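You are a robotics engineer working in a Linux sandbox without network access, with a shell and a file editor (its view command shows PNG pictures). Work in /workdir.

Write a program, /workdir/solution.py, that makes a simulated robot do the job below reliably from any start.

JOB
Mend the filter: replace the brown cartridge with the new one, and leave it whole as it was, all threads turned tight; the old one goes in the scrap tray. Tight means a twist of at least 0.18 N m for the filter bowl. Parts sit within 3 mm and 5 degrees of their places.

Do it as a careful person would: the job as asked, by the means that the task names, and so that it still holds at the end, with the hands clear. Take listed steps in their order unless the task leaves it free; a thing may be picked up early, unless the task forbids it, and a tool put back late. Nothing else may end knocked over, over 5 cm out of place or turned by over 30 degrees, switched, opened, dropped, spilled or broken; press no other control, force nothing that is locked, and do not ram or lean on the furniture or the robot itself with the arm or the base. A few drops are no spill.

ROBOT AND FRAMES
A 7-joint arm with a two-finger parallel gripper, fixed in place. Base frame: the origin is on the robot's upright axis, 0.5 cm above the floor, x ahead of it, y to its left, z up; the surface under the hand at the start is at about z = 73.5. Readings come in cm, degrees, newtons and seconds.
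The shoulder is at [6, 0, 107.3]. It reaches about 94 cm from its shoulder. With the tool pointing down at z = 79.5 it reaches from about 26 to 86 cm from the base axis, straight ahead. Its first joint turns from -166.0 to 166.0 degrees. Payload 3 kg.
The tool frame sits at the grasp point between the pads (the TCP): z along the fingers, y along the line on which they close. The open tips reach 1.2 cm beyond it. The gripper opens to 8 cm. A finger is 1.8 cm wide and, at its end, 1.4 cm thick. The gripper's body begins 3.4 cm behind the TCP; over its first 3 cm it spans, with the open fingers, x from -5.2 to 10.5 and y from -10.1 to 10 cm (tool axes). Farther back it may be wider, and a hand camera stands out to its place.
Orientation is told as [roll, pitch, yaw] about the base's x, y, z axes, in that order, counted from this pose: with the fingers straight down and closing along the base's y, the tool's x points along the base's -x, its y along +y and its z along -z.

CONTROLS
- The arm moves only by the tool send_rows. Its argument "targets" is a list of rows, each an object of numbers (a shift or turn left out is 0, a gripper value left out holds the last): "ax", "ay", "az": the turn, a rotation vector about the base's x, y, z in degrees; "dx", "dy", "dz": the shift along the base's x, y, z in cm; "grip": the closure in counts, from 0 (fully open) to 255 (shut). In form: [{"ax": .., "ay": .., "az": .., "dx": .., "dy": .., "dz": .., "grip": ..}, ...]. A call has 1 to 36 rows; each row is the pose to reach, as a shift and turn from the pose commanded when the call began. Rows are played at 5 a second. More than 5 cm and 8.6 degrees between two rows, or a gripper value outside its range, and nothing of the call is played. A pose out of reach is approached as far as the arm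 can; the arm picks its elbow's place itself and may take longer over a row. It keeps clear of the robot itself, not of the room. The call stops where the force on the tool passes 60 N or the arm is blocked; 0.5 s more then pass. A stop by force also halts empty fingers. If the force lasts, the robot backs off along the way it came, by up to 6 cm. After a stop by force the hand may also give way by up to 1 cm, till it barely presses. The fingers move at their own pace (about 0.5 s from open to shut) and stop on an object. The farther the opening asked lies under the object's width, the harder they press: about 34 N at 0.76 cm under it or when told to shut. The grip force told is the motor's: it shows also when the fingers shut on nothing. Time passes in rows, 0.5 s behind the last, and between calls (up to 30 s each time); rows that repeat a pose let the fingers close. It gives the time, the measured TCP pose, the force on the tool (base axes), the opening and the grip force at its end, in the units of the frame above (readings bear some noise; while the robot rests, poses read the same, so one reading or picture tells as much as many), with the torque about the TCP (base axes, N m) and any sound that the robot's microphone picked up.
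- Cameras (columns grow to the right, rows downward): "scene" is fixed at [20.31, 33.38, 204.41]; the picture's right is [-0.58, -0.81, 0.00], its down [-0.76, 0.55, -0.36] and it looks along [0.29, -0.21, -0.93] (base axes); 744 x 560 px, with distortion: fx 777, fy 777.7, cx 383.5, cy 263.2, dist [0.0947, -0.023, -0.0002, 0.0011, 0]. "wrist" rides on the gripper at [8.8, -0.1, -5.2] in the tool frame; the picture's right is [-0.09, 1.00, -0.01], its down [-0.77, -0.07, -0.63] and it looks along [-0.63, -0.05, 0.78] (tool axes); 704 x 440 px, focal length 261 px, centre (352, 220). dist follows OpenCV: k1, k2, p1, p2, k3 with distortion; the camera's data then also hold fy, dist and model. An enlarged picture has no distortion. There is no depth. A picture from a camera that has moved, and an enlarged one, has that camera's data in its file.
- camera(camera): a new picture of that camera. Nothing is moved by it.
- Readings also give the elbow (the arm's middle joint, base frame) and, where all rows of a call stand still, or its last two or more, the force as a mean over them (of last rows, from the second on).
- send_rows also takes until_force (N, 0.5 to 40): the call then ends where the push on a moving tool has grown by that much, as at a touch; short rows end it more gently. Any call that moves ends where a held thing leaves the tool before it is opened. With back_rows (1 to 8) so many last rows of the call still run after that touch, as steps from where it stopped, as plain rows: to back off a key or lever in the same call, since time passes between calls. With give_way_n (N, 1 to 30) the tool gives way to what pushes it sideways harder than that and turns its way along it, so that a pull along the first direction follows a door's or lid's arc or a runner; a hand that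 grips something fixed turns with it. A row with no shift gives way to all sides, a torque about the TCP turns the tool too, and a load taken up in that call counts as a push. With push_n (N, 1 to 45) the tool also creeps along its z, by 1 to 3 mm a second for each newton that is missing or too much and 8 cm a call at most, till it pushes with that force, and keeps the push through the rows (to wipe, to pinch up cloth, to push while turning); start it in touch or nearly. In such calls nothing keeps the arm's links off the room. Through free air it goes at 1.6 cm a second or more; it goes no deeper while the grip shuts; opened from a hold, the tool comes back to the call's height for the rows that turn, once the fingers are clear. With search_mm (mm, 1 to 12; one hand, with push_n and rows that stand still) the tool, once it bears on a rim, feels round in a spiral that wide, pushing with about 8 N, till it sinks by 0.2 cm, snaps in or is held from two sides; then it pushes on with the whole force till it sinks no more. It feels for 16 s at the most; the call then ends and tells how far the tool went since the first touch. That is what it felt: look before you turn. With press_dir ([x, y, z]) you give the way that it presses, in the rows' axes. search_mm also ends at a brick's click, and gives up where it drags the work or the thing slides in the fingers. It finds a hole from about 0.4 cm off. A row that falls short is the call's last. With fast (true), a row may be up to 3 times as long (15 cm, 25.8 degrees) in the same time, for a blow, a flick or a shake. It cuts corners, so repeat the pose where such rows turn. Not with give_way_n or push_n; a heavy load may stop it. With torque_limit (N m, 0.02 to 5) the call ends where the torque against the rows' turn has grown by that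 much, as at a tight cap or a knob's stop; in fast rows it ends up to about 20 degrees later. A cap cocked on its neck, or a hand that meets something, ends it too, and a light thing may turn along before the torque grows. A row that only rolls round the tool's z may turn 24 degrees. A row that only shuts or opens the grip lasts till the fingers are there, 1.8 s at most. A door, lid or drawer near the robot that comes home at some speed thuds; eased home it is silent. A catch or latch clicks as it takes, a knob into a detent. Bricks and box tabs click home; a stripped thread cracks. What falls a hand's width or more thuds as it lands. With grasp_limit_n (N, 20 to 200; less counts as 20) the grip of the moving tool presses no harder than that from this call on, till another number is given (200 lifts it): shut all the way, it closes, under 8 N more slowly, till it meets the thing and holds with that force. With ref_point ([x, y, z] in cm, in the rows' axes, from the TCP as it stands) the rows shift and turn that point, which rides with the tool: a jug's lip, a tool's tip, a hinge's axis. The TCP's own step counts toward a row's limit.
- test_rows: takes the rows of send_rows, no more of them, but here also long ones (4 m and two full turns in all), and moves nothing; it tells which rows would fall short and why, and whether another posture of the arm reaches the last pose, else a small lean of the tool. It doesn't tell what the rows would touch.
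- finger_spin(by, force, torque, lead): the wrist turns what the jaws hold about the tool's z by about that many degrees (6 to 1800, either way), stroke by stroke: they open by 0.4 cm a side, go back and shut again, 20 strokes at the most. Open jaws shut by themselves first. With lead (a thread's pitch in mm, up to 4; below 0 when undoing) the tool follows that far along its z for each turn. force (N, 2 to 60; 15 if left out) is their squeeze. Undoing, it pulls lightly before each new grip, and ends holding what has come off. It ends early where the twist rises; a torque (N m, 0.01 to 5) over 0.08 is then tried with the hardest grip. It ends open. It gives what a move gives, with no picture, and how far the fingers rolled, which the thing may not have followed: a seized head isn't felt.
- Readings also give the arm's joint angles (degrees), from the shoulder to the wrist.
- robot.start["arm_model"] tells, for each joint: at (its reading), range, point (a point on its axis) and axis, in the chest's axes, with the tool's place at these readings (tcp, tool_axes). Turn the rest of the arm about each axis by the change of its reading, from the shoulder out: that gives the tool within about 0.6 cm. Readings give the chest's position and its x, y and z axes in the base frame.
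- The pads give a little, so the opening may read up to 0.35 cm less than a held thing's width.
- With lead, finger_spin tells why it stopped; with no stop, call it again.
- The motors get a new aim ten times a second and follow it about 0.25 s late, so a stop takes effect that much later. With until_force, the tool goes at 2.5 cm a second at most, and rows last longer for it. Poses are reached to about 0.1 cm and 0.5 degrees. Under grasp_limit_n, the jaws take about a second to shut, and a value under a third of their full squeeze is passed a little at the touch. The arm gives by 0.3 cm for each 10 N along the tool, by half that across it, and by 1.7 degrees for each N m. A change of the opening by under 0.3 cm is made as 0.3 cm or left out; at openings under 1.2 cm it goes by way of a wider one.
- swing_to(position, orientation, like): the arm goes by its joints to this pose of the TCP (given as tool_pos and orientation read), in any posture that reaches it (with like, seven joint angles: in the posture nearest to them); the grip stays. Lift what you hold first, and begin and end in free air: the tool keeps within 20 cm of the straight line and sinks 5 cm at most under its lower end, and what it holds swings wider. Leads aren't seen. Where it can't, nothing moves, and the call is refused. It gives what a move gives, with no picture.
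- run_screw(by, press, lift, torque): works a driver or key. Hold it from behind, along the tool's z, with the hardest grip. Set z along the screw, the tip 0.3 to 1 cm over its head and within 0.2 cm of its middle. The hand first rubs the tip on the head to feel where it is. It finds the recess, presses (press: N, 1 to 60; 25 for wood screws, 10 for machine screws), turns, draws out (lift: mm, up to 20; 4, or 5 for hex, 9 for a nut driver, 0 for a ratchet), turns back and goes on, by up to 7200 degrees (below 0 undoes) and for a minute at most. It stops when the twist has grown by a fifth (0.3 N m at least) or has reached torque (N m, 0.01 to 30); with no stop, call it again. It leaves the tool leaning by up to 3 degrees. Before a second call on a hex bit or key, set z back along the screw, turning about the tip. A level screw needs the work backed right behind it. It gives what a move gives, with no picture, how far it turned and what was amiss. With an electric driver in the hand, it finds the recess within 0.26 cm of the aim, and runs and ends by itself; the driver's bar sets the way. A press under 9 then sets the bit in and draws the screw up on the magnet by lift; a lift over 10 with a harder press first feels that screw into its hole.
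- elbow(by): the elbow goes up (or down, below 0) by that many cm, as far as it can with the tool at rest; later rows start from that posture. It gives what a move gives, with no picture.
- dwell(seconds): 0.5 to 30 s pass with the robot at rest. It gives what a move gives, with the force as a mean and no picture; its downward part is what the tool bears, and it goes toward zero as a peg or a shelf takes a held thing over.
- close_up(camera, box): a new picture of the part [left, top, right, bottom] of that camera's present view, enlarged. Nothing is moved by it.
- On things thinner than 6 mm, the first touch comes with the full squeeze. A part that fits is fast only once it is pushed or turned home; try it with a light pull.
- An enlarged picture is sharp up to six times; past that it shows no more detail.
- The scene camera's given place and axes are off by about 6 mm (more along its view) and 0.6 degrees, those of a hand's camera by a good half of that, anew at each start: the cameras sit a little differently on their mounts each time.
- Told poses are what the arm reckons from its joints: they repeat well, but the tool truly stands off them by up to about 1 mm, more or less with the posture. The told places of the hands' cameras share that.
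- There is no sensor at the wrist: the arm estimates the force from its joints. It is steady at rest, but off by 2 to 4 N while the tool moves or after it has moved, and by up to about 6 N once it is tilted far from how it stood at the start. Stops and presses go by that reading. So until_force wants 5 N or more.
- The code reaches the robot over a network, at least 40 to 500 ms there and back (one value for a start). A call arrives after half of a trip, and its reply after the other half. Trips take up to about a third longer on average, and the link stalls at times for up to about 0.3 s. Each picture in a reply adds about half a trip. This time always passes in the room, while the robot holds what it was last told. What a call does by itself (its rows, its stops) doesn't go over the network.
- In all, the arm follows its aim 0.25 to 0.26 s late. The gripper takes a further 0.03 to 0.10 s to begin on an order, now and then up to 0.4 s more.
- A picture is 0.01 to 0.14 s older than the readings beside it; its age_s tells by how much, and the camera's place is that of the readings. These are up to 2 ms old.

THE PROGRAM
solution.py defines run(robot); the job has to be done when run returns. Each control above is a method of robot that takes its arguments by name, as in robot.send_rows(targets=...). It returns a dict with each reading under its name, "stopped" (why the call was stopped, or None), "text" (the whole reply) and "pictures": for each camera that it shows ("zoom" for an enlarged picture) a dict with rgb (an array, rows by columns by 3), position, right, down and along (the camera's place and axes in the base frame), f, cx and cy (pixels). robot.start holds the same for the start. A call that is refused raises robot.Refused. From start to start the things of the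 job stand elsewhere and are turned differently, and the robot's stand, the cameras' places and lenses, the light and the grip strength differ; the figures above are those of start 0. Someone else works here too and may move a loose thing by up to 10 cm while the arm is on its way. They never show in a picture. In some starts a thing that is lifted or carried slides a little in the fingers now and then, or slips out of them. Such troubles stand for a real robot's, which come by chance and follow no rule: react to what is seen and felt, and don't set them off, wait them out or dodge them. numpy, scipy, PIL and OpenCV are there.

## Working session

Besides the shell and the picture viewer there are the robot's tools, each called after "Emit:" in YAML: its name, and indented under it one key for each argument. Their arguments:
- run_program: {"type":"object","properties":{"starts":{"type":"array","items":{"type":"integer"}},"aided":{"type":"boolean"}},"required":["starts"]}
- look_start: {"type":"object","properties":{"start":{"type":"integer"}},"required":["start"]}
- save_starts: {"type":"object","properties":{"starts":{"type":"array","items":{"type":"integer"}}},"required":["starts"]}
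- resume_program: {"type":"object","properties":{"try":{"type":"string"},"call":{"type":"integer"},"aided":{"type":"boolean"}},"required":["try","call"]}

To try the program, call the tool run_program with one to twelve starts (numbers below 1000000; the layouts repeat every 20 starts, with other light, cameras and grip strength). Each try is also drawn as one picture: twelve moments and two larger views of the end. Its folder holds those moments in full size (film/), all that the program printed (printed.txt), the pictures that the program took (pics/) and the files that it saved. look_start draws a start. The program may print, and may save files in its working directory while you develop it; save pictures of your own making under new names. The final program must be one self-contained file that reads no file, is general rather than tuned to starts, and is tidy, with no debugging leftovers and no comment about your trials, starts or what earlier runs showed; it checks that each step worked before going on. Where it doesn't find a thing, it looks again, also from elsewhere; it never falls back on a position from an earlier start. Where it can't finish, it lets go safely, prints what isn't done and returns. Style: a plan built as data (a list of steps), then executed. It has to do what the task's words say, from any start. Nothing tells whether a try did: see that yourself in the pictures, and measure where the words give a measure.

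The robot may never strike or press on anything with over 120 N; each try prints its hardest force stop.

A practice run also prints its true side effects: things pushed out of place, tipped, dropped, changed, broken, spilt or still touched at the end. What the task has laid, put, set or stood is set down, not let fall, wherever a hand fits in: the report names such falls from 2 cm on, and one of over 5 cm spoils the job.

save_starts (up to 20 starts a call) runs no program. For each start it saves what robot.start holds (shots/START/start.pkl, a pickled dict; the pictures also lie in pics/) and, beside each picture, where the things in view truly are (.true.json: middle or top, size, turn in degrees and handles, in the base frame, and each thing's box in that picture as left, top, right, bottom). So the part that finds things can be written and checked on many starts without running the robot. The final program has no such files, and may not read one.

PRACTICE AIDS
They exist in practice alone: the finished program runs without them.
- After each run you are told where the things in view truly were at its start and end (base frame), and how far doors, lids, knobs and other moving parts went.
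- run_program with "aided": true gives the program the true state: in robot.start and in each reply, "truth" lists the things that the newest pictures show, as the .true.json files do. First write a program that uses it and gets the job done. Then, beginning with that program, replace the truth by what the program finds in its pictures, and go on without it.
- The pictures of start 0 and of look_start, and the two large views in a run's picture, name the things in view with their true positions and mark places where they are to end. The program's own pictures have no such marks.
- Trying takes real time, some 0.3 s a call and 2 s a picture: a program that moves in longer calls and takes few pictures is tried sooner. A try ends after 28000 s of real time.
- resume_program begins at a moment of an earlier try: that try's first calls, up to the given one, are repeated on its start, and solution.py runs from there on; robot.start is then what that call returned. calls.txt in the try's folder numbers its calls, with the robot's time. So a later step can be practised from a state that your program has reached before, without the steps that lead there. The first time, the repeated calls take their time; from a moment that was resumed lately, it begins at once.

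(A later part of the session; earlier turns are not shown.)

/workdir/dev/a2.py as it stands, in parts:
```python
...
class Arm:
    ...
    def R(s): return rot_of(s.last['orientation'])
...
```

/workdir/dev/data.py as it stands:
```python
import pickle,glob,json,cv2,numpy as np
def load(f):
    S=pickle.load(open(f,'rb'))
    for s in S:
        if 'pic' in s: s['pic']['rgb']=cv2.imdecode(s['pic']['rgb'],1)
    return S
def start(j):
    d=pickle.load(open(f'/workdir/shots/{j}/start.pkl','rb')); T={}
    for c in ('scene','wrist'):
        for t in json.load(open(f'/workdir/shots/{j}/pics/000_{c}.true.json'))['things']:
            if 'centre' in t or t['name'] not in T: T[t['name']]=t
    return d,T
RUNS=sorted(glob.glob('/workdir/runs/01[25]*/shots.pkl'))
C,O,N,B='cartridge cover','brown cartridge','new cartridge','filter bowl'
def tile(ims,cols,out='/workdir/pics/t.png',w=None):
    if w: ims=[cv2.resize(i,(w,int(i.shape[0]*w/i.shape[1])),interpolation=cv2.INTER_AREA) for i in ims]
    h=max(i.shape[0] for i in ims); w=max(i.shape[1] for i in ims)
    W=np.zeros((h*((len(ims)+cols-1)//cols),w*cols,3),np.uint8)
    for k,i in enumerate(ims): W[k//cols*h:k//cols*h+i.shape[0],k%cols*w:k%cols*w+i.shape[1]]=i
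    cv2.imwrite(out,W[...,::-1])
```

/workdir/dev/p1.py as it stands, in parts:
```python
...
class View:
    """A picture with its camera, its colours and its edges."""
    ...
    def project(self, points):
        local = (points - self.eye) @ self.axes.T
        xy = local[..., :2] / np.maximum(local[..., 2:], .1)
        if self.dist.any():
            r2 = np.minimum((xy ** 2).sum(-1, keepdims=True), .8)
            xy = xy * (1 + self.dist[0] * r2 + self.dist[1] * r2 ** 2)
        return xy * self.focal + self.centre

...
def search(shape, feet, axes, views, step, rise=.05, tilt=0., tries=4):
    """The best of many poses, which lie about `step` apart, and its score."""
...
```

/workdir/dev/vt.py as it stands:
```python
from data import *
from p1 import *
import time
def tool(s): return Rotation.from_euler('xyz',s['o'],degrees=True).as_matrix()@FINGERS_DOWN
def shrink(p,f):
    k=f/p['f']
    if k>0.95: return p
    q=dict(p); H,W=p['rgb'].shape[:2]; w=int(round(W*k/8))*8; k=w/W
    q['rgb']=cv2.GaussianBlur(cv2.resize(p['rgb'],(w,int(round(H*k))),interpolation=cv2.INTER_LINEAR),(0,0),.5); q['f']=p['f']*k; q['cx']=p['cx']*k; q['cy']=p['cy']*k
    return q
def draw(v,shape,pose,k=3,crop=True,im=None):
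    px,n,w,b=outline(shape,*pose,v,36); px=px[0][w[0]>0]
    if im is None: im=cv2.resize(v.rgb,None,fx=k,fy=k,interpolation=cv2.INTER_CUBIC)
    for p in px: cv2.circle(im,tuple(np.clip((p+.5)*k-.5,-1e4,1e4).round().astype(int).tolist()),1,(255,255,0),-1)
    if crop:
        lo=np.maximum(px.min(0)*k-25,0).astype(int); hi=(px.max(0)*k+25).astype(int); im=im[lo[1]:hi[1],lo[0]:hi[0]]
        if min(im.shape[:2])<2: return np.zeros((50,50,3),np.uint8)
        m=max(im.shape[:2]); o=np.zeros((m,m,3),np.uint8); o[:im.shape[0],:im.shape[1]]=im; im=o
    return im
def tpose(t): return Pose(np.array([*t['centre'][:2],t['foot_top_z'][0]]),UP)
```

View /workdir/pics/t.png

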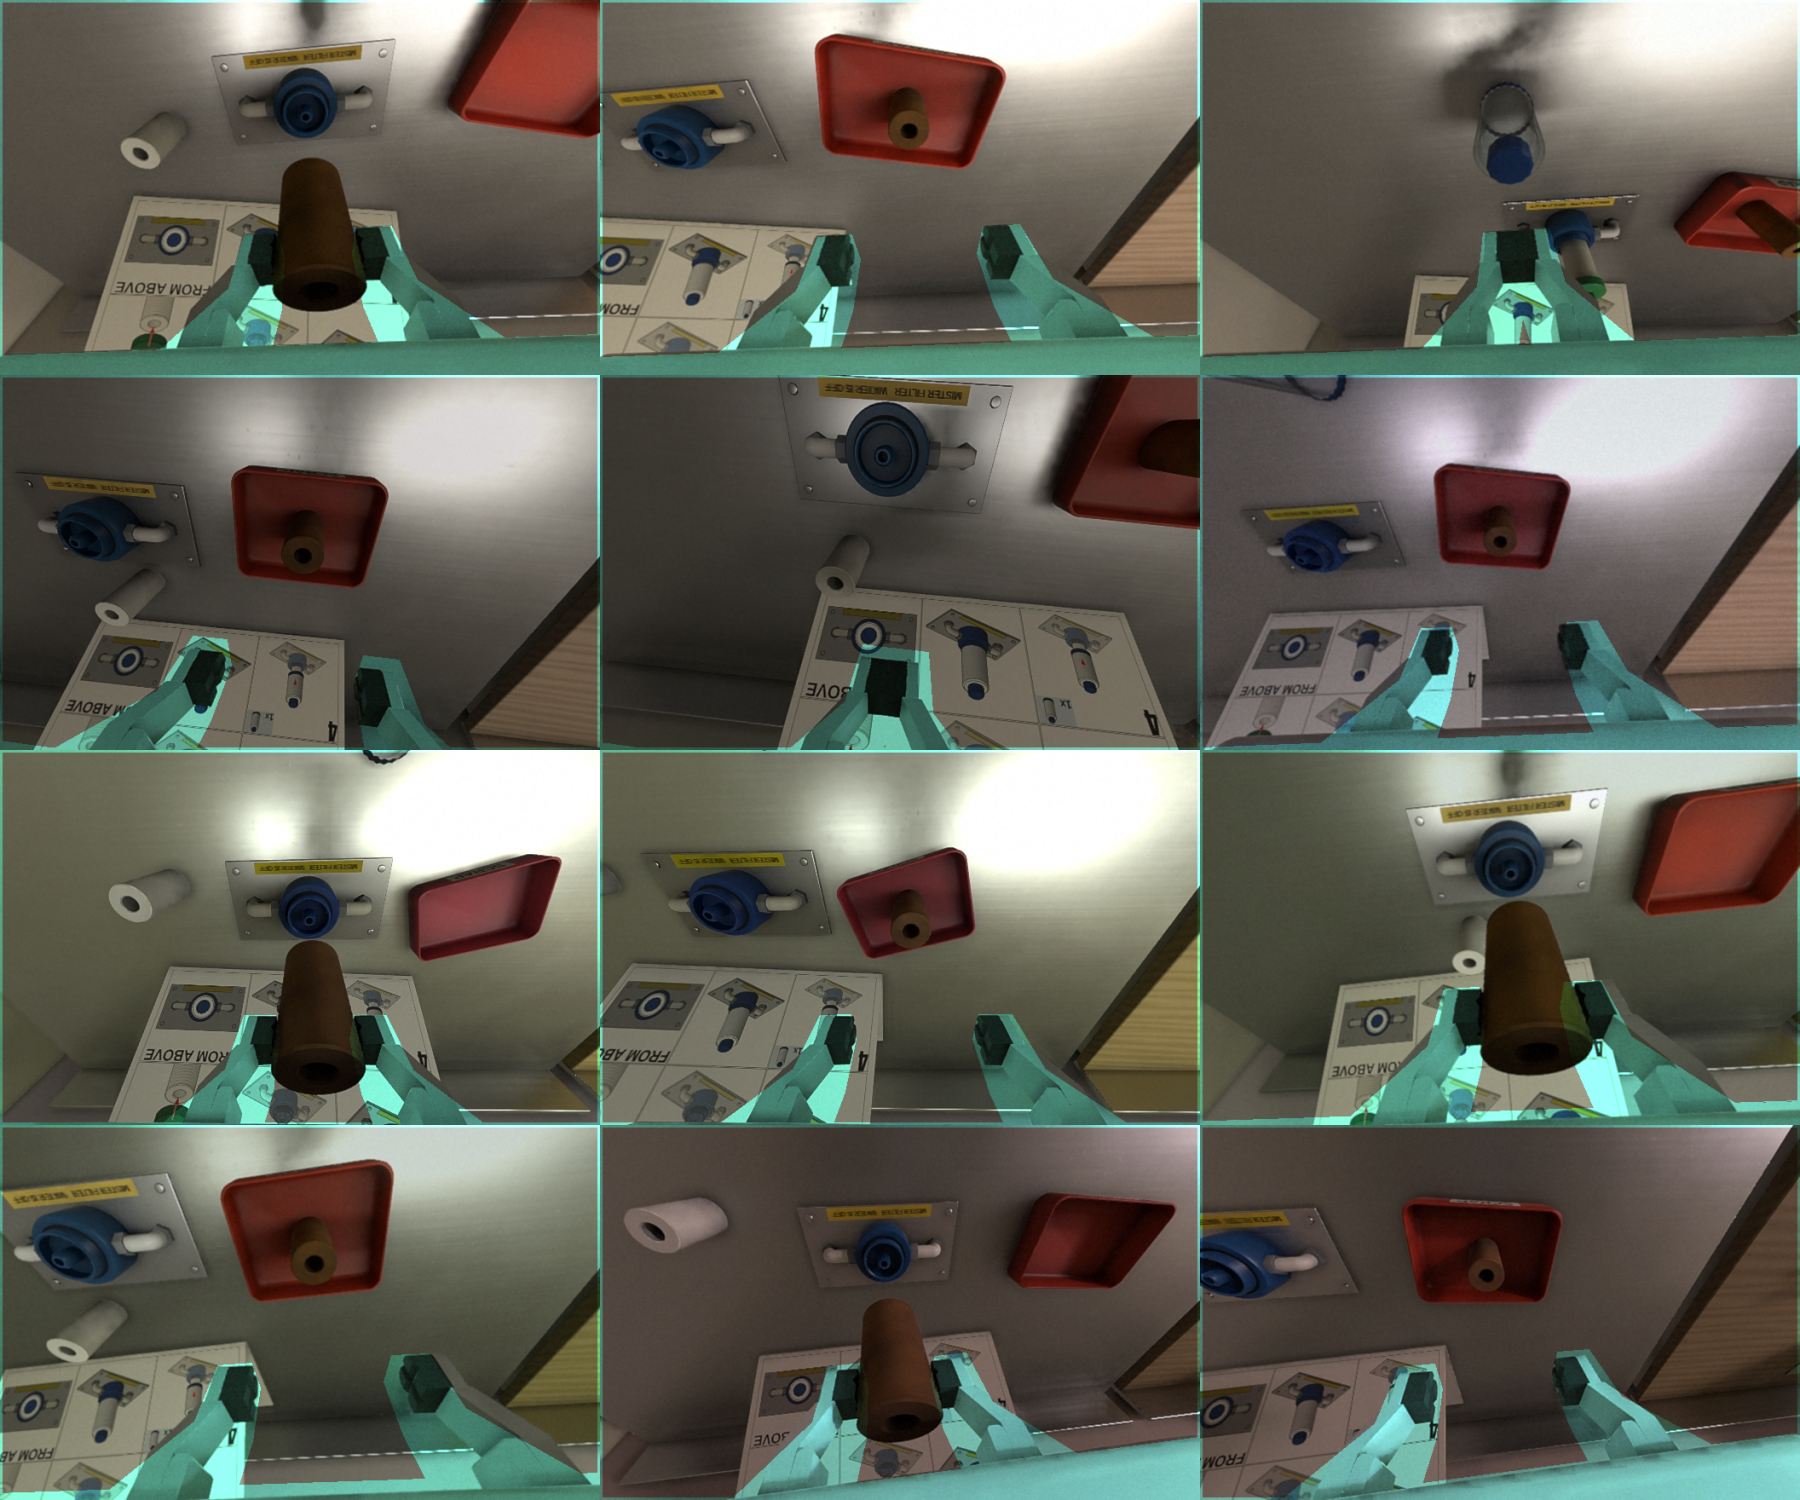

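```bash
cd /workdir/dev && cat > t6.py <<'EOF'
from vt import *
ims=[]
for j in range(40):
    d,T=start(j); v=View(d['pictures']['scene']); s=dict(o=d['orientation']); R=tool(s); p=np.array(d['tool_pos'])
    c=v.project(p+[0,0,8]); h=int(19*v.focal[0]/np.linalg.norm(p-v.eye))
    if not(60<c[0]<684 and 60<c[1]<500): continue
    k=500/(2*h); M=np.array([[k,0,250-k*c[0]],[0,k,250-k*c[1]]]); im=cv2.warpAffine(v.rgb,M,(500,500),flags=cv2.INTER_CUBIC)
    for col,(xs,ys,zs) in(((255,255,0),((-5.2,3.5),(-10.1,10.1),(-3.4,-10))),((0,255,255),((3.5,10.5),(-3,3),(-3.4,-8)))):
        P=np.array([(x,y,z) for x in xs for y in ys for z in zs]); q=(v.project(p+P@R.T)*k+M[:,2]).astype(int)
        for a in range(8):
            for b in(1,2,4):
                if a&b: cv2.line(im,tuple(q[a].tolist()),tuple(q[a^b].tolist()),col,1)
    ims.append(im)
print(len(ims)); tile(ims[:8],4,w=450)
EOF
python3 t6.py
```

```text
20
```

View /workdir/pics/t.png

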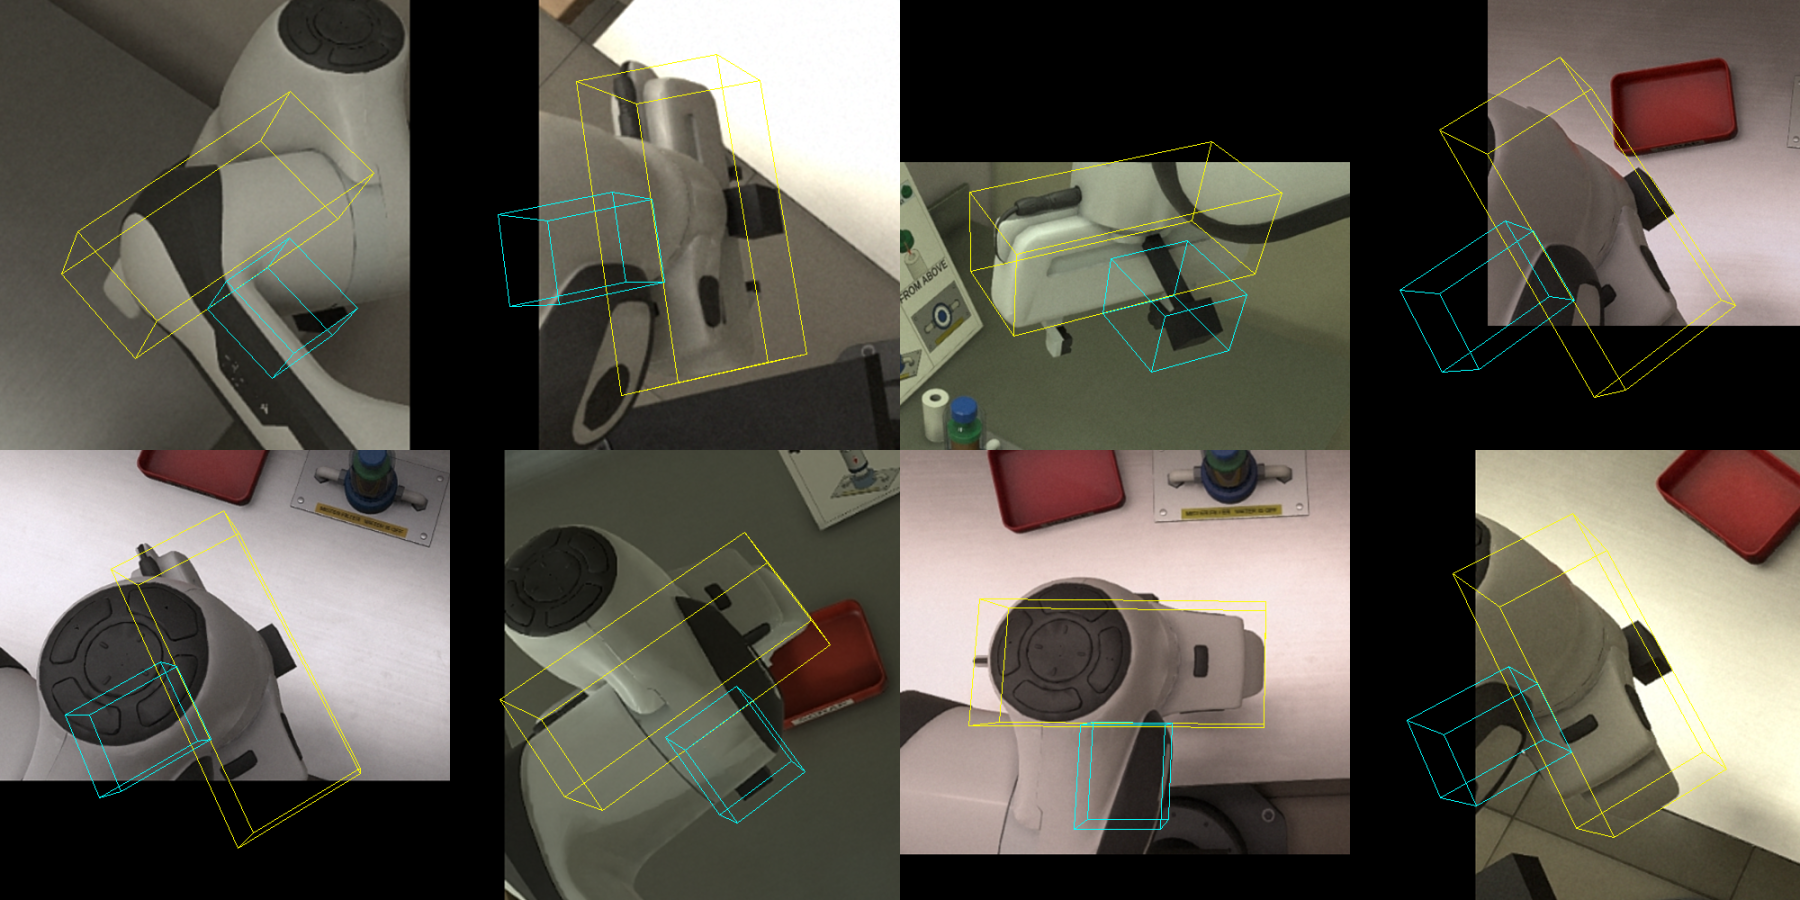

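```bash
cd /workdir && ls dev && wc dev/p1.py && sed -n 1,400p runs/015_start6/log.txt | cut -c1-230 | grep -v '^#' | sed -n '20,40p;52,75p;135,185p'
```

```text
a1.py
a2.py
cams.pkl
col.py
data.py
e1.py
e2.py
e3.py
e4.py
e5.py
e6.py
e7.py
lib0.py
p1.py
proxy.py
sheet.py
t1.py
t2.py
t3.py
t4.py
t5.py
t6.py
vt.py
  351  2104 16092 dev/p1.py
19 run/run/job  until=6 n=13 t27.7 [75.78,27.3,89.32] [0.2,0.0,-48.6] F[0.1,1.0,0.8] Tz0.03 w0.0 g24.8 j7:56.0 ['stopped in row 12: the force on the tool changed by as much as was asked; the co'] | 
20 run/run/job  n=1 t28.6 [75.76,27.3,90.6] [-0.4,0.4,-48.6] F[1.1,2.0,-1.1] Tz0.01 w0.0 g24.8 j7:56.4 | 
21 run/run/job  n=1 t30.0 [75.77,27.28,90.58] [-0.4,0.4,-48.6] F[0.8,2.3,-1.0] Tz0.0 w6.46 g0.1 j7:56.4 | 
22 run/run/job  n=3 t31.4 [75.87,27.3,88.04] [0.1,-0.2,-54.0] F[1.8,3.2,-0.3] Tz0.08 w6.46 g0.0 j7:61.3 | 
23 run/run/job  n=1 t32.8 [75.79,27.26,88.01] [0.0,-0.2,-53.9] F[-4.0,1.9,1.2] Tz0.08 w3.13 g32.0 j7:61.2 | 
24 <module>/run/run  n=22 t38.0 [75.71,27.35,88.15] [0.0,-0.3,126.7] F[-1.0,2.3,0.4] Tz-0.02 w3.13 g32.1 j7:-107.0 | B[75.8,27.3,82.9] t0 y126
25 run/run/job  n=1 t39.1 [75.8,27.31,88.15] [0.1,-0.3,126.2] F[0.6,0.9,0.1] Tz0.01 w5.54 g0.0 j7:-106.6 | 
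26 <module>/run/run  n=8 t41.5 [75.86,27.28,88.11] [0.2,0.0,-54.0] F[0.8,0.8,0.9] Tz0.26 w5.54 g0.0 j7:61.3 | 
27 run/run/job  n=1 t42.5 [75.77,27.31,88.22] [0.2,0.0,-53.5] F[-0.3,0.2,0.4] Tz0.17 w5.54 g0.1 j7:60.9 | 
28 run/run/job  n=1 t43.7 [75.73,27.31,88.22] [-0.3,-0.1,-53.6] F[0.8,0.0,1.0] Tz0.14 w3.13 g31.6 j7:61.2 | 
29 <module>/run/run  n=22 t48.9 [75.77,27.31,88.37] [-0.3,-0.2,126.7] F[-0.4,0.5,-0.1] Tz-0.04 w3.13 g31.6 j7:-106.7 | B[75.8,27.3,83.1] t0 y-53
30 run/run/job  n=1 t50.0 [75.77,27.34,88.32] [0.0,-0.1,126.6] F[2.0,2.7,1.9] Tz-0.12 w5.51 g0.0 j7:-106.6 | B[75.8,27.3,83.1] t0 y-54
31 <module>/run/run  n=8 t52.4 [75.82,27.28,88.29] [0.2,-0.2,-54.1] F[-0.1,2.6,0.8] Tz-0.03 w5.51 g0.0 j7:61.6 | 
32 run/run/job  n=1 t53.4 [75.79,27.31,88.37] [-0.3,-0.3,-53.1] F[0.6,0.5,1.0] Tz-0.07 w5.51 g0.0 j7:61.0 | 
33 run/run/job  n=1 t54.6 [75.75,27.35,88.39] [-0.4,0.2,-53.1] F[-1.9,-0.4,-0.7] Tz-0.08 w3.13 g32.0 j7:60.9 | 
34 <module>/run/run  n=22 t59.7 [75.75,27.32,88.53] [-0.3,0.1,126.8] F[1.5,1.7,-2.0] Tz-0.07 w3.13 g32.4 j7:-107.4 | B[75.8,27.3,83.2] t0 y126
35 run/run/job  n=1 t60.9 [75.76,27.31,88.47] [-0.3,0.1,126.7] F[0.5,0.4,1.0] Tz-0.14 w5.51 g0.1 j7:-107.3 | 
36 <module>/run/run  n=8 t63.2 [75.74,27.41,88.53] [0.0,0.1,-53.8] F[0.2,2.7,0.5] Tz0.23 w5.51 g0.0 j7:60.9 | 
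37 run/run/job  n=1 t64.2 [75.78,27.2,88.38] [-0.1,0.1,-53.4] F[1.9,1.3,1.7] Tz0.23 w5.51 g0.0 j7:60.4 | 
38 run/run/job  n=1 t65.8 [75.8,27.22,88.38] [-0.1,0.0,-53.4] F[1.8,1.3,1.0] Tz0.23 w3.13 g32.1 j7:60.4 | 
39 <module>/run/run  n=22 t71.0 [75.69,27.38,88.53] [0.0,-0.1,126.9] F[-2.2,4.8,-0.5] Tz0.11 w3.13 g31.9 j7:-107.4 | B[75.8,27.3,83.3] t0 y-54
51 run/run/job  n=1 t96.3 [75.81,27.34,88.85] [0.0,-0.2,126.7] F[-0.2,2.7,-0.8] Tz-0.05 w5.54 g0.0 j7:-106.6 | 
52 <module>/run/run  n=8 t98.9 [75.79,27.41,88.79] [-0.4,0.1,-53.9] F[1.4,0.8,-0.2] Tz0.04 w5.54 g0.1 j7:62.0 | 
53 run/run/job  n=1 t99.9 [75.81,27.26,88.91] [0.3,-0.2,-53.8] F[0.9,2.0,-1.0] Tz0.07 w5.54 g0.1 j7:61.6 | 
54 run/run/job  n=1 t101.6 [75.78,27.27,88.91] [0.3,-0.2,-53.3] F[0.2,2.3,0.6] Tz0.07 w3.13 g31.8 j7:61.2 | 
55 <module>/run/run  n=22 t106.7 [75.79,27.27,89.1] [0.4,-0.3,126.4] F[-0.1,2.1,-1.4] Tz0.09 w3.13 g32.0 j7:-106.5 | B[75.8,27.2,83.8] t1 y126
56 run/run/job  until=8 n=3 t108.1 [75.8,27.25,89.68] [0.4,-0.2,126.3] F[0.3,1.3,-2.8] Tz0.02 w3.13 g31.8 j7:-106.3 | B[75.8,27.2,84.3] t0 y126
57 run/job/s1  n=5 t109.8 [75.74,27.19,98.47] [-0.2,0.2,126.3] F[2.6,1.6,-2.6] Tz0.07 w3.13 g31.8 j7:-105.8 | B[75.8,27.2,93.2] t1 y126
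58 run/job/s1  n=12 t113.0 [75.83,27.28,98.56] [-0.1,-0.1,36.3] F[-0.4,1.5,-3.0] Tz0.11 w3.13 g31.7 j7:-20.6 | B[75.8,27.2,93.2] t1 y36
59 run/job/s1 close_up camer=wrist | 
60 job/s1/setdown  n=5 t115.3 [56.51,23.2,98.57] [0.1,0.1,35.9] F[1.2,2.5,-0.7] Tz0.08 w3.13 g32.1 j7:-13.5 | B[56.5,23.1,93.2] t0 y36
61 job/s1/setdown  n=7 t117.5 [56.48,23.14,85.91] [0.1,0.1,35.9] F[1.2,0.2,-1.1] Tz0.33 w3.13 g31.6 j7:-18.9 | B[56.5,23.1,80.6] t0 y36
62 job/s1/setdown  until=6 n=10 t120.0 [56.54,23.14,84.39] [0.2,0.2,35.9] F[1.8,1.5,2.4] Tz0.17 w3.13 g31.9 j7:-19.6 ['stopped in row 9: the force on the tool changed by as much as was asked; the com'] | B[56.5,23.1,79.0] t0 y36
63 job/s1/setdown  n=1 t121.2 [56.53,23.14,84.38] [0.2,0.2,35.9] F[2.7,1.0,0.4] Tz0.11 w5.64 g0.0 j7:-19.6 | B[56.6,23.0,79.0] t0 y36
64 job/s1/setdown  n=3 t122.5 [56.53,23.16,93.75] [0.0,-0.2,36.0] F[0.1,2.7,-2.0] Tz-0.01 w5.64 g0.1 j7:-15.3 | 
65 job/s1/setdown camera camer=wrist | 
66 job/s2/pick  n=5 t124.7 [75.76,27.34,93.6] [0.2,0.0,36.0] F[0.0,0.8,0.0] Tz0.16 w7.99 g0.1 j7:-20.1 | 
67 job/s2/pick camera camer=wrist | 
68 job/s2/pick  n=2 t126.3 [75.84,27.28,89.02] [-0.3,-0.2,36.0] F[2.0,2.1,0.9] Tz0.11 w7.99 g0.1 j7:-21.0 | 
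69 job/s2/pick close_up camer=wrist | 
70 job/s2/pick  until=8 n=4 t128.7 [75.84,27.32,85.85] [0.1,0.0,35.9] F[0.3,0.8,-0.2] Tz0.09 w7.99 g0.1 j7:-21.3 | 
71 job/s2/pick  n=1 t130.1 [75.82,27.33,85.83] [0.1,0.0,35.9] F[0.1,1.0,-0.5] Tz0.1 w1.19 g31.8 j7:-21.3 | O[75.7,27.3,80.8] t0 y-54
72 run/run/job  ref_p=[-1.1, 1.5, -1.9] n=4 t131.6 [75.5,27.68,86.26] [-11.9,0.1,36.3] F[1.6,2.6,-2.3] Tz-0.01 w1.19 g32.2 j7:-14.0 | C[75.6,27.5,85.2] t12 y-54 O[75.8,27.3,80.8] t0 y-54
73 run/job/s2  n=2 t132.8 [75.49,27.68,87.69] [-11.8,0.1,36.3] F[2.8,3.0,-2.2] Tz0.05 w1.19 g32.3 j7:-14.1 | C[75.6,27.5,86.6] t12 y-54
74 run/job/s2  n=2 t134.1 [75.54,27.64,88.91] [0.0,0.1,36.0] F[1.3,1.3,-0.5] Tz-0.08 w1.19 g31.8 j7:-20.6 | C[75.5,27.6,87.8] t0 y-54
134 job/s6/fit  n=1 t221.4 [75.76,27.23,97.52] [-0.3,-0.2,36.1] F[2.0,1.7,-2.3] Tz-0.04 w3.13 g32.3 j7:-19.6 | B[75.9,27.3,92.3] t1 y37
135 job/s6/fit close_up camer=wrist | B[75.9,27.2,92.3] t1 y37
136 run/job/s6  until=7 n=25 t226.8 [75.69,27.3,88.9] [-0.2,-0.2,36.1] F[1.2,2.8,0.6] Tz0.1 w3.13 g32.1 j7:-20.0 ['stopped in row 21: the force on the tool changed by as much as was asked; the co'] | B[75.8,27.3,83.7] t0 y36
137 <module>/run/run  torqu=0.4 n=8 t229.2 [75.68,27.34,88.87] [-0.2,-0.1,-24.1] F[1.5,3.0,1.5] Tz0.07 w3.13 g32.4 j7:36.6 | B[75.8,27.3,83.6] t0 y-24
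138 run/run/job  n=1 t230.4 [75.77,27.23,88.84] [-0.2,-0.1,-24.1] F[-1.0,2.5,-1.7] Tz0.01 w5.54 g0.1 j7:36.6 | 
139 <module>/run/run  n=7 t232.6 [75.7,27.24,88.81] [-0.1,0.0,126.7] F[-0.2,1.7,-0.5] Tz0.14 w5.54 g0.1 j7:-104.0 | 
140 run/run/job  n=1 t233.5 [75.86,27.23,88.93] [-0.1,0.0,126.1] F[-0.6,1.4,-0.9] Tz0.1 w5.54 g0.0 j7:-103.6 | 
141 run/run/job  n=1 t235.2 [75.82,27.22,88.93] [-0.1,0.0,126.1] F[-1.0,2.4,-0.5] Tz0.12 w3.13 g31.7 j7:-103.5 | 
142 <module>/run/run  torqu=0.45 n=22 t240.4 [75.67,27.43,88.79] [-0.1,0.0,-53.7] F[-3.8,1.8,-0.7] Tz-0.22 w3.13 g31.6 j7:64.4 | B[75.8,27.3,83.5] t0 y156
143 run/run/job  n=1 t242.0 [75.67,27.44,88.8] [-0.1,0.0,-53.7] F[1.5,1.0,-1.0] Tz-0.18 w5.54 g0.0 j7:64.4 | 
144 <module>/run/run  n=8 t244.4 [75.87,27.22,88.78] [0.2,-0.2,126.5] F[1.4,3.1,-0.5] Tz0.11 w5.54 g0.0 j7:-103.1 | 
145 run/run/job  n=1 t245.4 [75.76,27.3,88.78] [0.0,0.2,126.1] F[1.4,1.1,0.8] Tz0.17 w5.54 g0.1 j7:-102.3 | 
146 run/run/job  n=1 t247.1 [75.75,27.28,88.76] [-0.1,0.1,126.0] F[-0.5,-0.2,1.1] Tz0.18 w3.13 g32.4 j7:-102.4 | 
147 <module>/run/run  torqu=0.45 n=22 t252.2 [75.74,27.35,88.6] [-0.1,0.3,-53.9] F[-3.3,1.5,1.2] Tz0.06 w3.13 g32.2 j7:64.3 | B[75.8,27.3,83.4] t0 y-24
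148 run/run/job  n=1 t253.4 [75.75,27.34,88.6] [-0.1,0.3,-53.9] F[-0.4,1.3,0.0] Tz0.06 w5.54 g0.1 j7:64.4 | 
149 <module>/run/run  n=8 t255.7 [75.78,27.4,88.62] [0.0,0.2,126.9] F[0.3,0.9,-0.6] Tz0.06 w5.54 g0.1 j7:-103.1 | 
150 run/run/job  n=1 t256.7 [75.82,27.21,88.65] [-0.5,0.0,125.8] F[1.3,1.5,0.2] Tz0.05 w5.54 g0.0 j7:-102.5 | 
151 run/run/job  n=1 t258.4 [75.8,27.23,88.6] [-0.5,0.0,125.9] F[1.6,1.7,0.2] Tz0.06 w3.13 g32.1 j7:-102.5 | 
152 <module>/run/run  torqu=0.45 n=22 t264.0 [75.68,27.38,88.43] [-0.5,-0.1,-54.1] F[-4.2,1.1,0.9] Tz0.13 w3.13 g32.0 j7:65.3 | B[75.8,27.3,83.2] t0 y156
153 run/run/job  n=1 t265.5 [75.68,27.39,88.44] [-0.4,-0.1,-54.3] F[2.7,0.0,1.1] Tz0.15 w5.54 g0.1 j7:65.5 | 
154 <module>/run/run  n=8 t267.9 [75.83,27.26,88.47] [-0.1,0.0,126.8] F[1.7,2.6,-1.1] Tz-0.11 w5.54 g0.0 j7:-102.7 | 
155 run/run/job  n=1 t268.8 [75.75,27.29,88.49] [-0.1,0.0,126.3] F[0.7,2.9,0.1] Tz-0.08 w5.54 g0.2 j7:-102.2 | 
156 run/run/job  n=1 t270.0 [75.76,27.29,88.49] [-0.1,0.0,126.3] F[1.0,2.9,0.2] Tz-0.06 w3.13 g31.4 j7:-102.2 | 
157 <module>/run/run  torqu=0.45 n=22 t276.0 [75.72,27.34,88.33] [-0.1,0.1,-54.0] F[-3.9,1.8,1.4] Tz0.05 w3.13 g32.0 j7:65.6 | B[75.8,27.3,83.1] t0 y-24
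158 run/run/job  n=1 t277.2 [75.82,27.3,88.32] [-0.1,0.1,-54.1] F[-0.2,0.9,-0.7] Tz0.07 w5.54 g0.0 j7:65.6 | B[75.8,27.3,83.1] t0 y-25
159 <module>/run/run  n=8 t279.6 [75.79,27.26,88.29] [0.1,-0.2,127.1] F[0.3,0.6,-2.3] Tz-0.16 w5.54 g0.1 j7:-103.3 | 
160 run/run/job  n=1 t280.5 [75.84,27.34,88.3] [-0.1,0.2,126.1] F[-1.2,4.0,1.6] Tz-0.15 w5.54 g0.1 j7:-102.1 | 
161 run/run/job  n=1 t281.7 [75.78,27.3,88.3] [0.0,0.2,126.1] F[-1.1,2.6,0.7] Tz-0.14 w3.13 g31.3 j7:-102.1 | 
162 <module>/run/run  torqu=0.45 n=22 t288.8 [75.7,27.34,88.17] [0.0,0.2,-29.0] F[1.5,0.2,-0.4] Tz0.29 w3.13 g32.3 j7:41.9 ['stopped in row 20: the torque grew by the amount asked; the commanded pose is no'] | B[75.8,27.3,83.0] t0
163 <module>/run/run  n=1 t289.8 [75.7,27.34,88.17] [0.0,0.2,-30.3] F[0.7,0.6,0.2] Tz0.28 w3.13 g32.2 j7:43.1 | B[75.8,27.3,83.0] t0 y179
164 <module>/run/run  n=1 t290.8 [75.7,27.34,88.17] [0.0,0.2,-31.8] F[0.8,-0.2,0.1] Tz0.22 w3.13 g32.1 j7:44.5 | B[75.8,27.3,83.0] t0 y177
165 <module>/run/run  n=1 t291.8 [75.7,27.34,88.17] [-0.1,0.2,-33.4] F[0.6,0.7,0.2] Tz0.15 w3.13 g32.4 j7:46.0 | B[75.8,27.3,83.0] t0 y176
166 <module>/run/run  n=1 t292.8 [75.7,27.34,88.17] [-0.1,0.2,-34.7] F[2.4,1.2,0.9] Tz0.08 w3.13 g31.9 j7:47.2 | B[75.8,27.3,83.0] t0 y175
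167 <module>/run/run  n=1 t293.8 [75.7,27.35,88.17] [-0.1,0.2,-36.0] F[2.0,1.8,0.2] Tz0.05 w3.13 g32.3 j7:48.5 | B[75.8,27.3,83.0] t0 y173
168 <module>/run/run  n=1 t294.8 [75.7,27.35,88.16] [-0.1,0.2,-37.5] F[2.0,0.9,1.0] Tz0.01 w3.13 g31.7 j7:49.9 | B[75.8,27.3,83.0] t0 y172
169 <module>/run/run  n=1 t295.8 [75.7,27.35,88.16] [-0.1,0.2,-39.3] F[1.0,0.8,0.9] Tz0.05 w3.13 g32.1 j7:51.5 | B[75.8,27.3,83.0] t0 y170
170 <module>/run/run  n=1 t296.7 [75.7,27.35,88.16] [-0.1,0.2,-40.6] F[0.1,1.4,0.7] Tz0.0 w3.13 g31.7 j7:52.8 | B[75.8,27.3,83.0] t0 y169
171 <module>/run/run  n=1 t297.6 [75.71,27.35,88.16] [-0.1,0.2,-42.3] F[0.8,3.0,-1.5] Tz0.04 w3.13 g31.8 j7:54.4 | B[75.8,27.3,83.0] t0 y167
172 <module>/run/run  n=1 t298.6 [75.71,27.35,88.16] [-0.1,0.2,-43.7] F[1.5,2.7,-1.3] Tz0.01 w3.13 g32.3 j7:55.7 | B[75.8,27.3,83.0] t0 y166
173 <module>/run/run  n=1 t299.5 [75.71,27.35,88.16] [-0.1,0.2,-45.0] F[0.4,0.9,-0.4] Tz-0.01 w3.13 g32.2 j7:56.9 | B[75.8,27.3,83.0] t0 y164
174 <module>/run/run  n=1 t300.5 [75.71,27.35,88.16] [-0.1,0.2,-46.6] F[0.2,2.3,-0.9] Tz-0.03 w3.13 g31.8 j7:58.4 | B[75.8,27.3,82.9] t0 y163
175 run/run/job  n=1 t301.6 [75.71,27.35,88.16] [-0.1,0.2,-46.6] F[0.4,2.0,-0.9] Tz-0.01 w6.53 g0.1 j7:58.4 | 
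176 run/run/job  n=1 t302.6 [75.74,27.29,91.05] [-0.1,0.2,-46.5] F[2.3,0.8,-0.3] Tz0.17 w6.53 g0.2 j7:58.7 | 
177 run/run/job close_up camer=wrist | 
178 run/run/job  n=9 t305.5 [75.81,27.33,103.06] [0.2,-0.1,21.3] F[0.4,1.0,-1.0] Tz0.04 w6.53 g0.0 j7:-3.8 | 
```

```bash
cd /workdir && for f in runs/015_start*/log.txt; do echo -n "$f: "; grep -v '^#' $f | awk '/torque grew/{p=1} p' | python3 -c "
import sys,re
o=[]
for l in sys.stdin:
    m=re.search(r'\[[-\d.]+,[-\d.]+,([-\d.]+)\] F\S+ Tz(\S+) w(\S+)',l); b=re.search(r'B\S+ t\d+ y(\S+)',l)
    if m and float(m[3])<4: o.append('%s:%s%s'%(m[1],m[2],'/'+b[1] if b else ''))
print(' '.join(o[:14]))"; done; grep -h "left the tool" -B2 -A2 runs/015*/log.txt | grep -v '^#' | cut -c1-250 | head -40
```

```text
runs/015_start10/log.txt: -103.0:-0.09/-55 -103.7:0.1 -103.9:0.94
runs/015_start12/log.txt: 
runs/015_start13/log.txt: 71.3:0.02/-71 69.9:0.23/-72 68.7:0.26/-74 67.3:0.24/-75 65.8:0.28/-76 65.5:0.86/-77
runs/015_start14/log.txt: 123.5:-0.19/-35 123.0:0.28 121.6:0.2/-37 119.6:0.24/-39 119.0:0.45 117.1:0.54 115.7:0.5 114.1:0.47 113.0:0.5 111.3:0.46 109.7:0.46 107.9:0.38 106.6:0.33
runs/015_start16/log.txt: -14.5:-0.2/13 -15.2:0.18/12 -16.9:0.21/10 -18.5:0.2/9 -19.7:0.03/8 -21.3:0.13/6 -22.2:0.52 -23.6:0.5 -25.1:0.49 -26.6:0.45 -28.5:0.53 -29.6:0.49 -31.3:0.35
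runs/015_start18/log.txt: 15.2:-0.34/25 14.2:0.21/24 13.4:0.6/23 11.8:0.51 10.5:0.64 9.0:0.78
runs/015_start19/log.txt: -129.1:-0.11/-78 -129.8:0.17/-79 -131.5:0.08/-80 -132.9:0.13/-82 -133.9:0.49/-83 -134.9:0.77
runs/015_start5/log.txt: 123.1:0.09/-27 121.9:0.29/-28 120.7:0.36/-30 119.0:0.3/-31 118.2:0.48/-32 117.8:1.28
runs/015_start6/log.txt: -29.0:0.29/-180 -30.3:0.28/179 -31.8:0.22/177 -33.4:0.15/176 -34.7:0.08/175 -36.0:0.05/173 -37.5:0.01/172 -39.3:0.05/170 -40.6:0.0/169 -42.3:0.04/167 -43.7:0.01/166 -45.0:-0.01/164 -46.6:-0.03/163
runs/015_start7/log.txt: -11.0:-0.06/-177 -12.2:0.17/-178 -13.8:0.11/-179 -15.4:0.1/179 -15.8:0.65 -16.8:0.71
runs/015_start8/log.txt: 21.0:-0.18/37 20.5:0.21 19.6:0.72/36
runs/015_start9/log.txt: 9.0:-0.24/30 8.4:0.17/29 6.8:0.22/28 6.2:0.75/27
97 job/s4/pick  n=1 t173.0 [69.9,39.2,79.73] [0.2,0.0,48.1] F[0.4,-0.3,2.7] Tz-0.04 w3.92 g32.7 j7:-14.1 | 
98 run/job/s4  n=8 t174.3 [69.88,39.17,86.4] [0.1,-0.2,48.1] F[0.2,-1.0,1.1] Tz-0.05 w3.33 g0.1 j7:-14.2 ['stopped in row 4: the held thing left the tool; the commanded pose is now the me'] | N[69.8,39.4,77.2] t0 y3
99 run/job/s4 dwell secon=3 t178.1 [69.86,39.15,86.35] [0.1,-0.1,48.1] F[1.3,-0.1,-0.2] Tz-0.11 w0.0 g27.8 j7:-14.2 | 
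--
123 run/job/s5  n=9 t212.5 [35.06,50.26,93.44] [-0.1,0.1,48.1] F[0.8,0.4,-0.2] Tz-0.01 w1.33 g29.7 j7:16.2 | C[35.1,50.2,92.2] t0 y-42
124 job/s5/fit  n=6 t214.3 [52.57,53.77,93.43] [-0.3,0.0,48.2] F[0.1,-1.2,1.9] Tz-0.1 w0.02 g0.0 j7:5.7 ['heard: thud', 'stopped in row 6: the held thing left the tool; the commanded pose is now the me'] | C[35.2,34.1,75.3] t123 y33
125 job/s5/fit dwell secon=3 t218.1 [52.55,53.76,93.43] [-0.3,-0.2,48.1] F[0.4,-1.4,1.7] Tz-0.12 w0.02 g0.1 j7:5.8 | C[30.6,35.3,74.8] t138 y-2
--
118 run/job/s5  n=9 t195.1 [80.0,4.16,92.92] [-0.1,0.1,36.8] F[0.1,-1.4,-0.7] Tz0.08 w1.23 g26.3 j7:-31.3 | C[80.1,4.2,91.8] t0 y-54
119 job/s5/fit  n=7 t196.3 [76.26,15.65,93.13] [-0.5,-0.1,37.1] F[1.2,-2.0,0.0] Tz-0.09 w0.0 g3.7 j7:-21.3 ['heard: thud', 'stopped in row 4: the held thing left the tool; the commanded pose is now the me'] | C[78.1,10.9,75.4] t0 y-92
120 job/s5/fit dwell secon=3 t199.9 [76.25,15.7,93.13] [-0.5,-0.1,37.1] F[-0.7,-1.9,-0.1] Tz-0.06 w0.0 g3.6 j7:-21.3 | C[78.4,11.3,74.2] t0 y-90
```

```bash
cd /workdir && grep -n "s2\|s3/pick" runs/015_start13/log.txt | cut -c1-240 | head -30; grep -h '!!' runs/015*/log.txt | cut -c1-170; cat runs/015_start13/printed.txt | tail -5
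```

```text
70:60 job/s2/pick  n=5 t108.9 [63.82,-12.6,94.33] [-0.1,0.2,2.9] F[-1.0,-0.2,0.4] Tz0.05 w8.0 g0.1 j7:-14.4 | 
71:61 job/s2/pick camera camer=wrist | 
72:62 job/s2/pick  n=1 t109.9 [63.78,-12.63,90.68] [-0.1,-0.5,2.9] F[-1.9,-0.3,0.7] Tz0.01 w8.0 g0.1 j7:-14.5 | 
73:63 job/s2/pick close_up camer=wrist | 
74:64 job/s2/pick  until=8 n=4 t112.0 [63.75,-12.53,87.54] [0.0,0.1,3.4] F[-0.7,-0.1,2.6] Tz0.09 w8.0 g0.1 j7:-14.6 | 
75:65 job/s2/pick  n=1 t115.6 [63.74,-12.53,87.54] [0.1,0.0,3.4] F[-0.7,-0.2,2.9] Tz0.1 w1.31 g31.2 j7:-14.7 | C[63.8,-12.5,86.3] t0 y-87
78:67 run/job/s2  n=2 t118.0 [63.73,-12.12,89.33] [-11.7,0.3,3.0] F[-0.3,0.3,-1.0] Tz0.03 w1.31 g31.5 j7:-0.1 | C[63.8,-12.4,88.2] t12 y-87
79:68 run/job/s2  n=2 t119.0 [63.77,-12.09,90.7] [0.2,-0.2,3.2] F[0.4,-0.5,-0.8] Tz-0.03 w1.31 g31.7 j7:-14.9 | C[63.8,-12.1,89.5] t0 y-87
80:69 run/job/s2 close_up camer=wrist | 
81:70 run/job/s2  n=1 t120.1 [63.82,-12.1,94.37] [-0.4,0.0,3.1] F[-1.2,-0.3,-0.1] Tz-0.04 w1.31 g31.8 j7:-14.2 | C[63.8,-12.1,93.2] t1 y-87
82:71 job/s2/setdown  n=5 t121.9 [47.14,-1.47,94.29] [0.0,0.2,3.1] F[0.7,-0.3,0.5] Tz-0.03 w1.31 g32.0 j7:-6.3 | C[47.1,-1.5,93.1] t1 y-87
83:72 job/s2/setdown  n=8 t124.1 [47.27,-1.43,78.33] [-0.1,-0.2,3.0] F[0.1,-0.2,0.8] Tz0.02 w1.31 g31.6 j7:-1.2 | C[47.3,-1.4,77.1] t1 y-87
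84:73 job/s2/setdown  until=6 n=10 t126.5 [47.3,-1.4,76.73] [-0.1,-0.2,3.0] F[-0.1,0.0,-0.1] Tz0.06 w1.31 g31.8 j7:-0.8 ['stopped in row 9: the force on the tool changed by as much as was asked; the com'] | C[47.3,-1.4,75.5] t1 y-87
86:74 job/s2/setdown  n=1 t127.5 [47.18,-1.41,76.77] [0.0,-0.2,3.0] F[0.2,0.0,0.7] Tz0.01 w3.81 g0.0 j7:-0.9 | C[47.1,-0.2,75.5] t2 y-87
88:75 job/s2/setdown  n=5 t129.1 [47.15,-1.47,94.31] [0.0,0.1,3.0] F[-0.5,0.1,-1.3] Tz-0.02 w3.81 g0.0 j7:-6.3 | C[47.1,-0.3,93.1] t4 y-87
90:76 job/s2/setdown camera camer=wrist | 
92:77 job/s3/pick  n=6 t131.9 [63.89,-12.51,94.39] [-0.1,0.0,3.0] F[-2.0,-0.4,0.0] Tz0.01 w8.0 g0.1 j7:-15.0 ['heard: thud'] | C[47.6,-0.6,75.5] t0 y-88
95:78 job/s3/pick camera camer=wrist | 
96:79 job/s3/pick  n=2 t133.9 [63.74,-12.63,88.87] [-0.1,0.1,3.0] F[-0.2,-0.1,0.0] Tz-0.01 w8.0 g0.0 j7:-15.1 | 
97:80 job/s3/pick close_up camer=wrist | 
98:81 job/s3/pick  until=8 n=5 t136.5 [63.84,-12.67,84.51] [0.4,0.0,3.0] F[-0.4,0.3,0.2] Tz0.03 w8.0 g0.0 j7:-15.6 | 
99:82 job/s3/pick  n=1 t138.9 [63.82,-12.67,84.48] [0.4,0.0,3.0] F[-0.6,0.6,0.2] Tz0.03 w3.94 g29.6 j7:-15.6 | O[63.8,-12.7,82.1] t0 y-87
# !!SLID 107.6 filter bowl [-0.08 -0.01 -0.59] 0 3.38
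# !!SLID 174.3 new cartridge [ 0.09  0.21 -6.67] 0 3.33
# !! 174.3 ['stopped in row 4: the held thing left the tool; the commanded pose is now the measured one']
# !!LOST {'name': 'new cartridge', 'centre': [69.8, 39.4, 77.2], 'size': [4.0, 4.0, 7.7], 'yaw': 3.0, 'tilt': 0, 'foot_top_z': [73.4, 81.1]}
# !!SLID 214.3 cartridge cover [-26.22  -0.06 -16.85] 123 0.02
# !! 214.3 ['heard: thud', 'stopped in row 6: the held thing left the tool; the commanded pose is now the measured one']
# !!SLID 218.1 cartridge cover [-2.22  4.17 -0.38] 138 0.02
# !!LOST {'name': 'cartridge cover', 'centre': [30.6, 35.3, 74.8], 'size': [4.7, 4.7, 2.6], 'yaw': -2.0, 'tilt': 138, 'foot_top_z': [72.1, 77.6]}
# !!SLID 218.1 cartridge cover [1.44 1.83 0.  ] 138 0.02
# !!SLID 218.1 cartridge cover [-1.64 -1.47 -0.  ] 138 0.02
# !!MOVED 127.5 cartridge cover [47.3, -1.4, 75.5] [47.1, -0.2, 75.5] 2
# !!MOVED 129.1 cartridge cover [47.1, -0.2, 75.5] [47.1, -0.3, 93.1] 4
# !!MOVED 131.9 cartridge cover [47.1, -0.3, 93.1] [47.6, -0.6, 75.5] 0
# !! 131.9 ['heard: thud']
# !!SLID 196.3 cartridge cover [ -1.55  -4.8  -16.58] 0 0.0
# !! 196.3 ['heard: thud', 'stopped in row 4: the held thing left the tool; the commanded pose is now the measured one']
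# !!SLID 199.9 cartridge cover [ 0.46  0.1  -1.2 ] 0 0.0
# !!LOST {'name': 'cartridge cover', 'centre': [78.4, 11.3, 74.2], 'size': [4.3, 4.3, 2.3], 'yaw': -90.0, 'tilt': 0, 'foot_top_z': [73.1, 75.4]}
end [78.3, 90.1] [78.3, 90.1]
```

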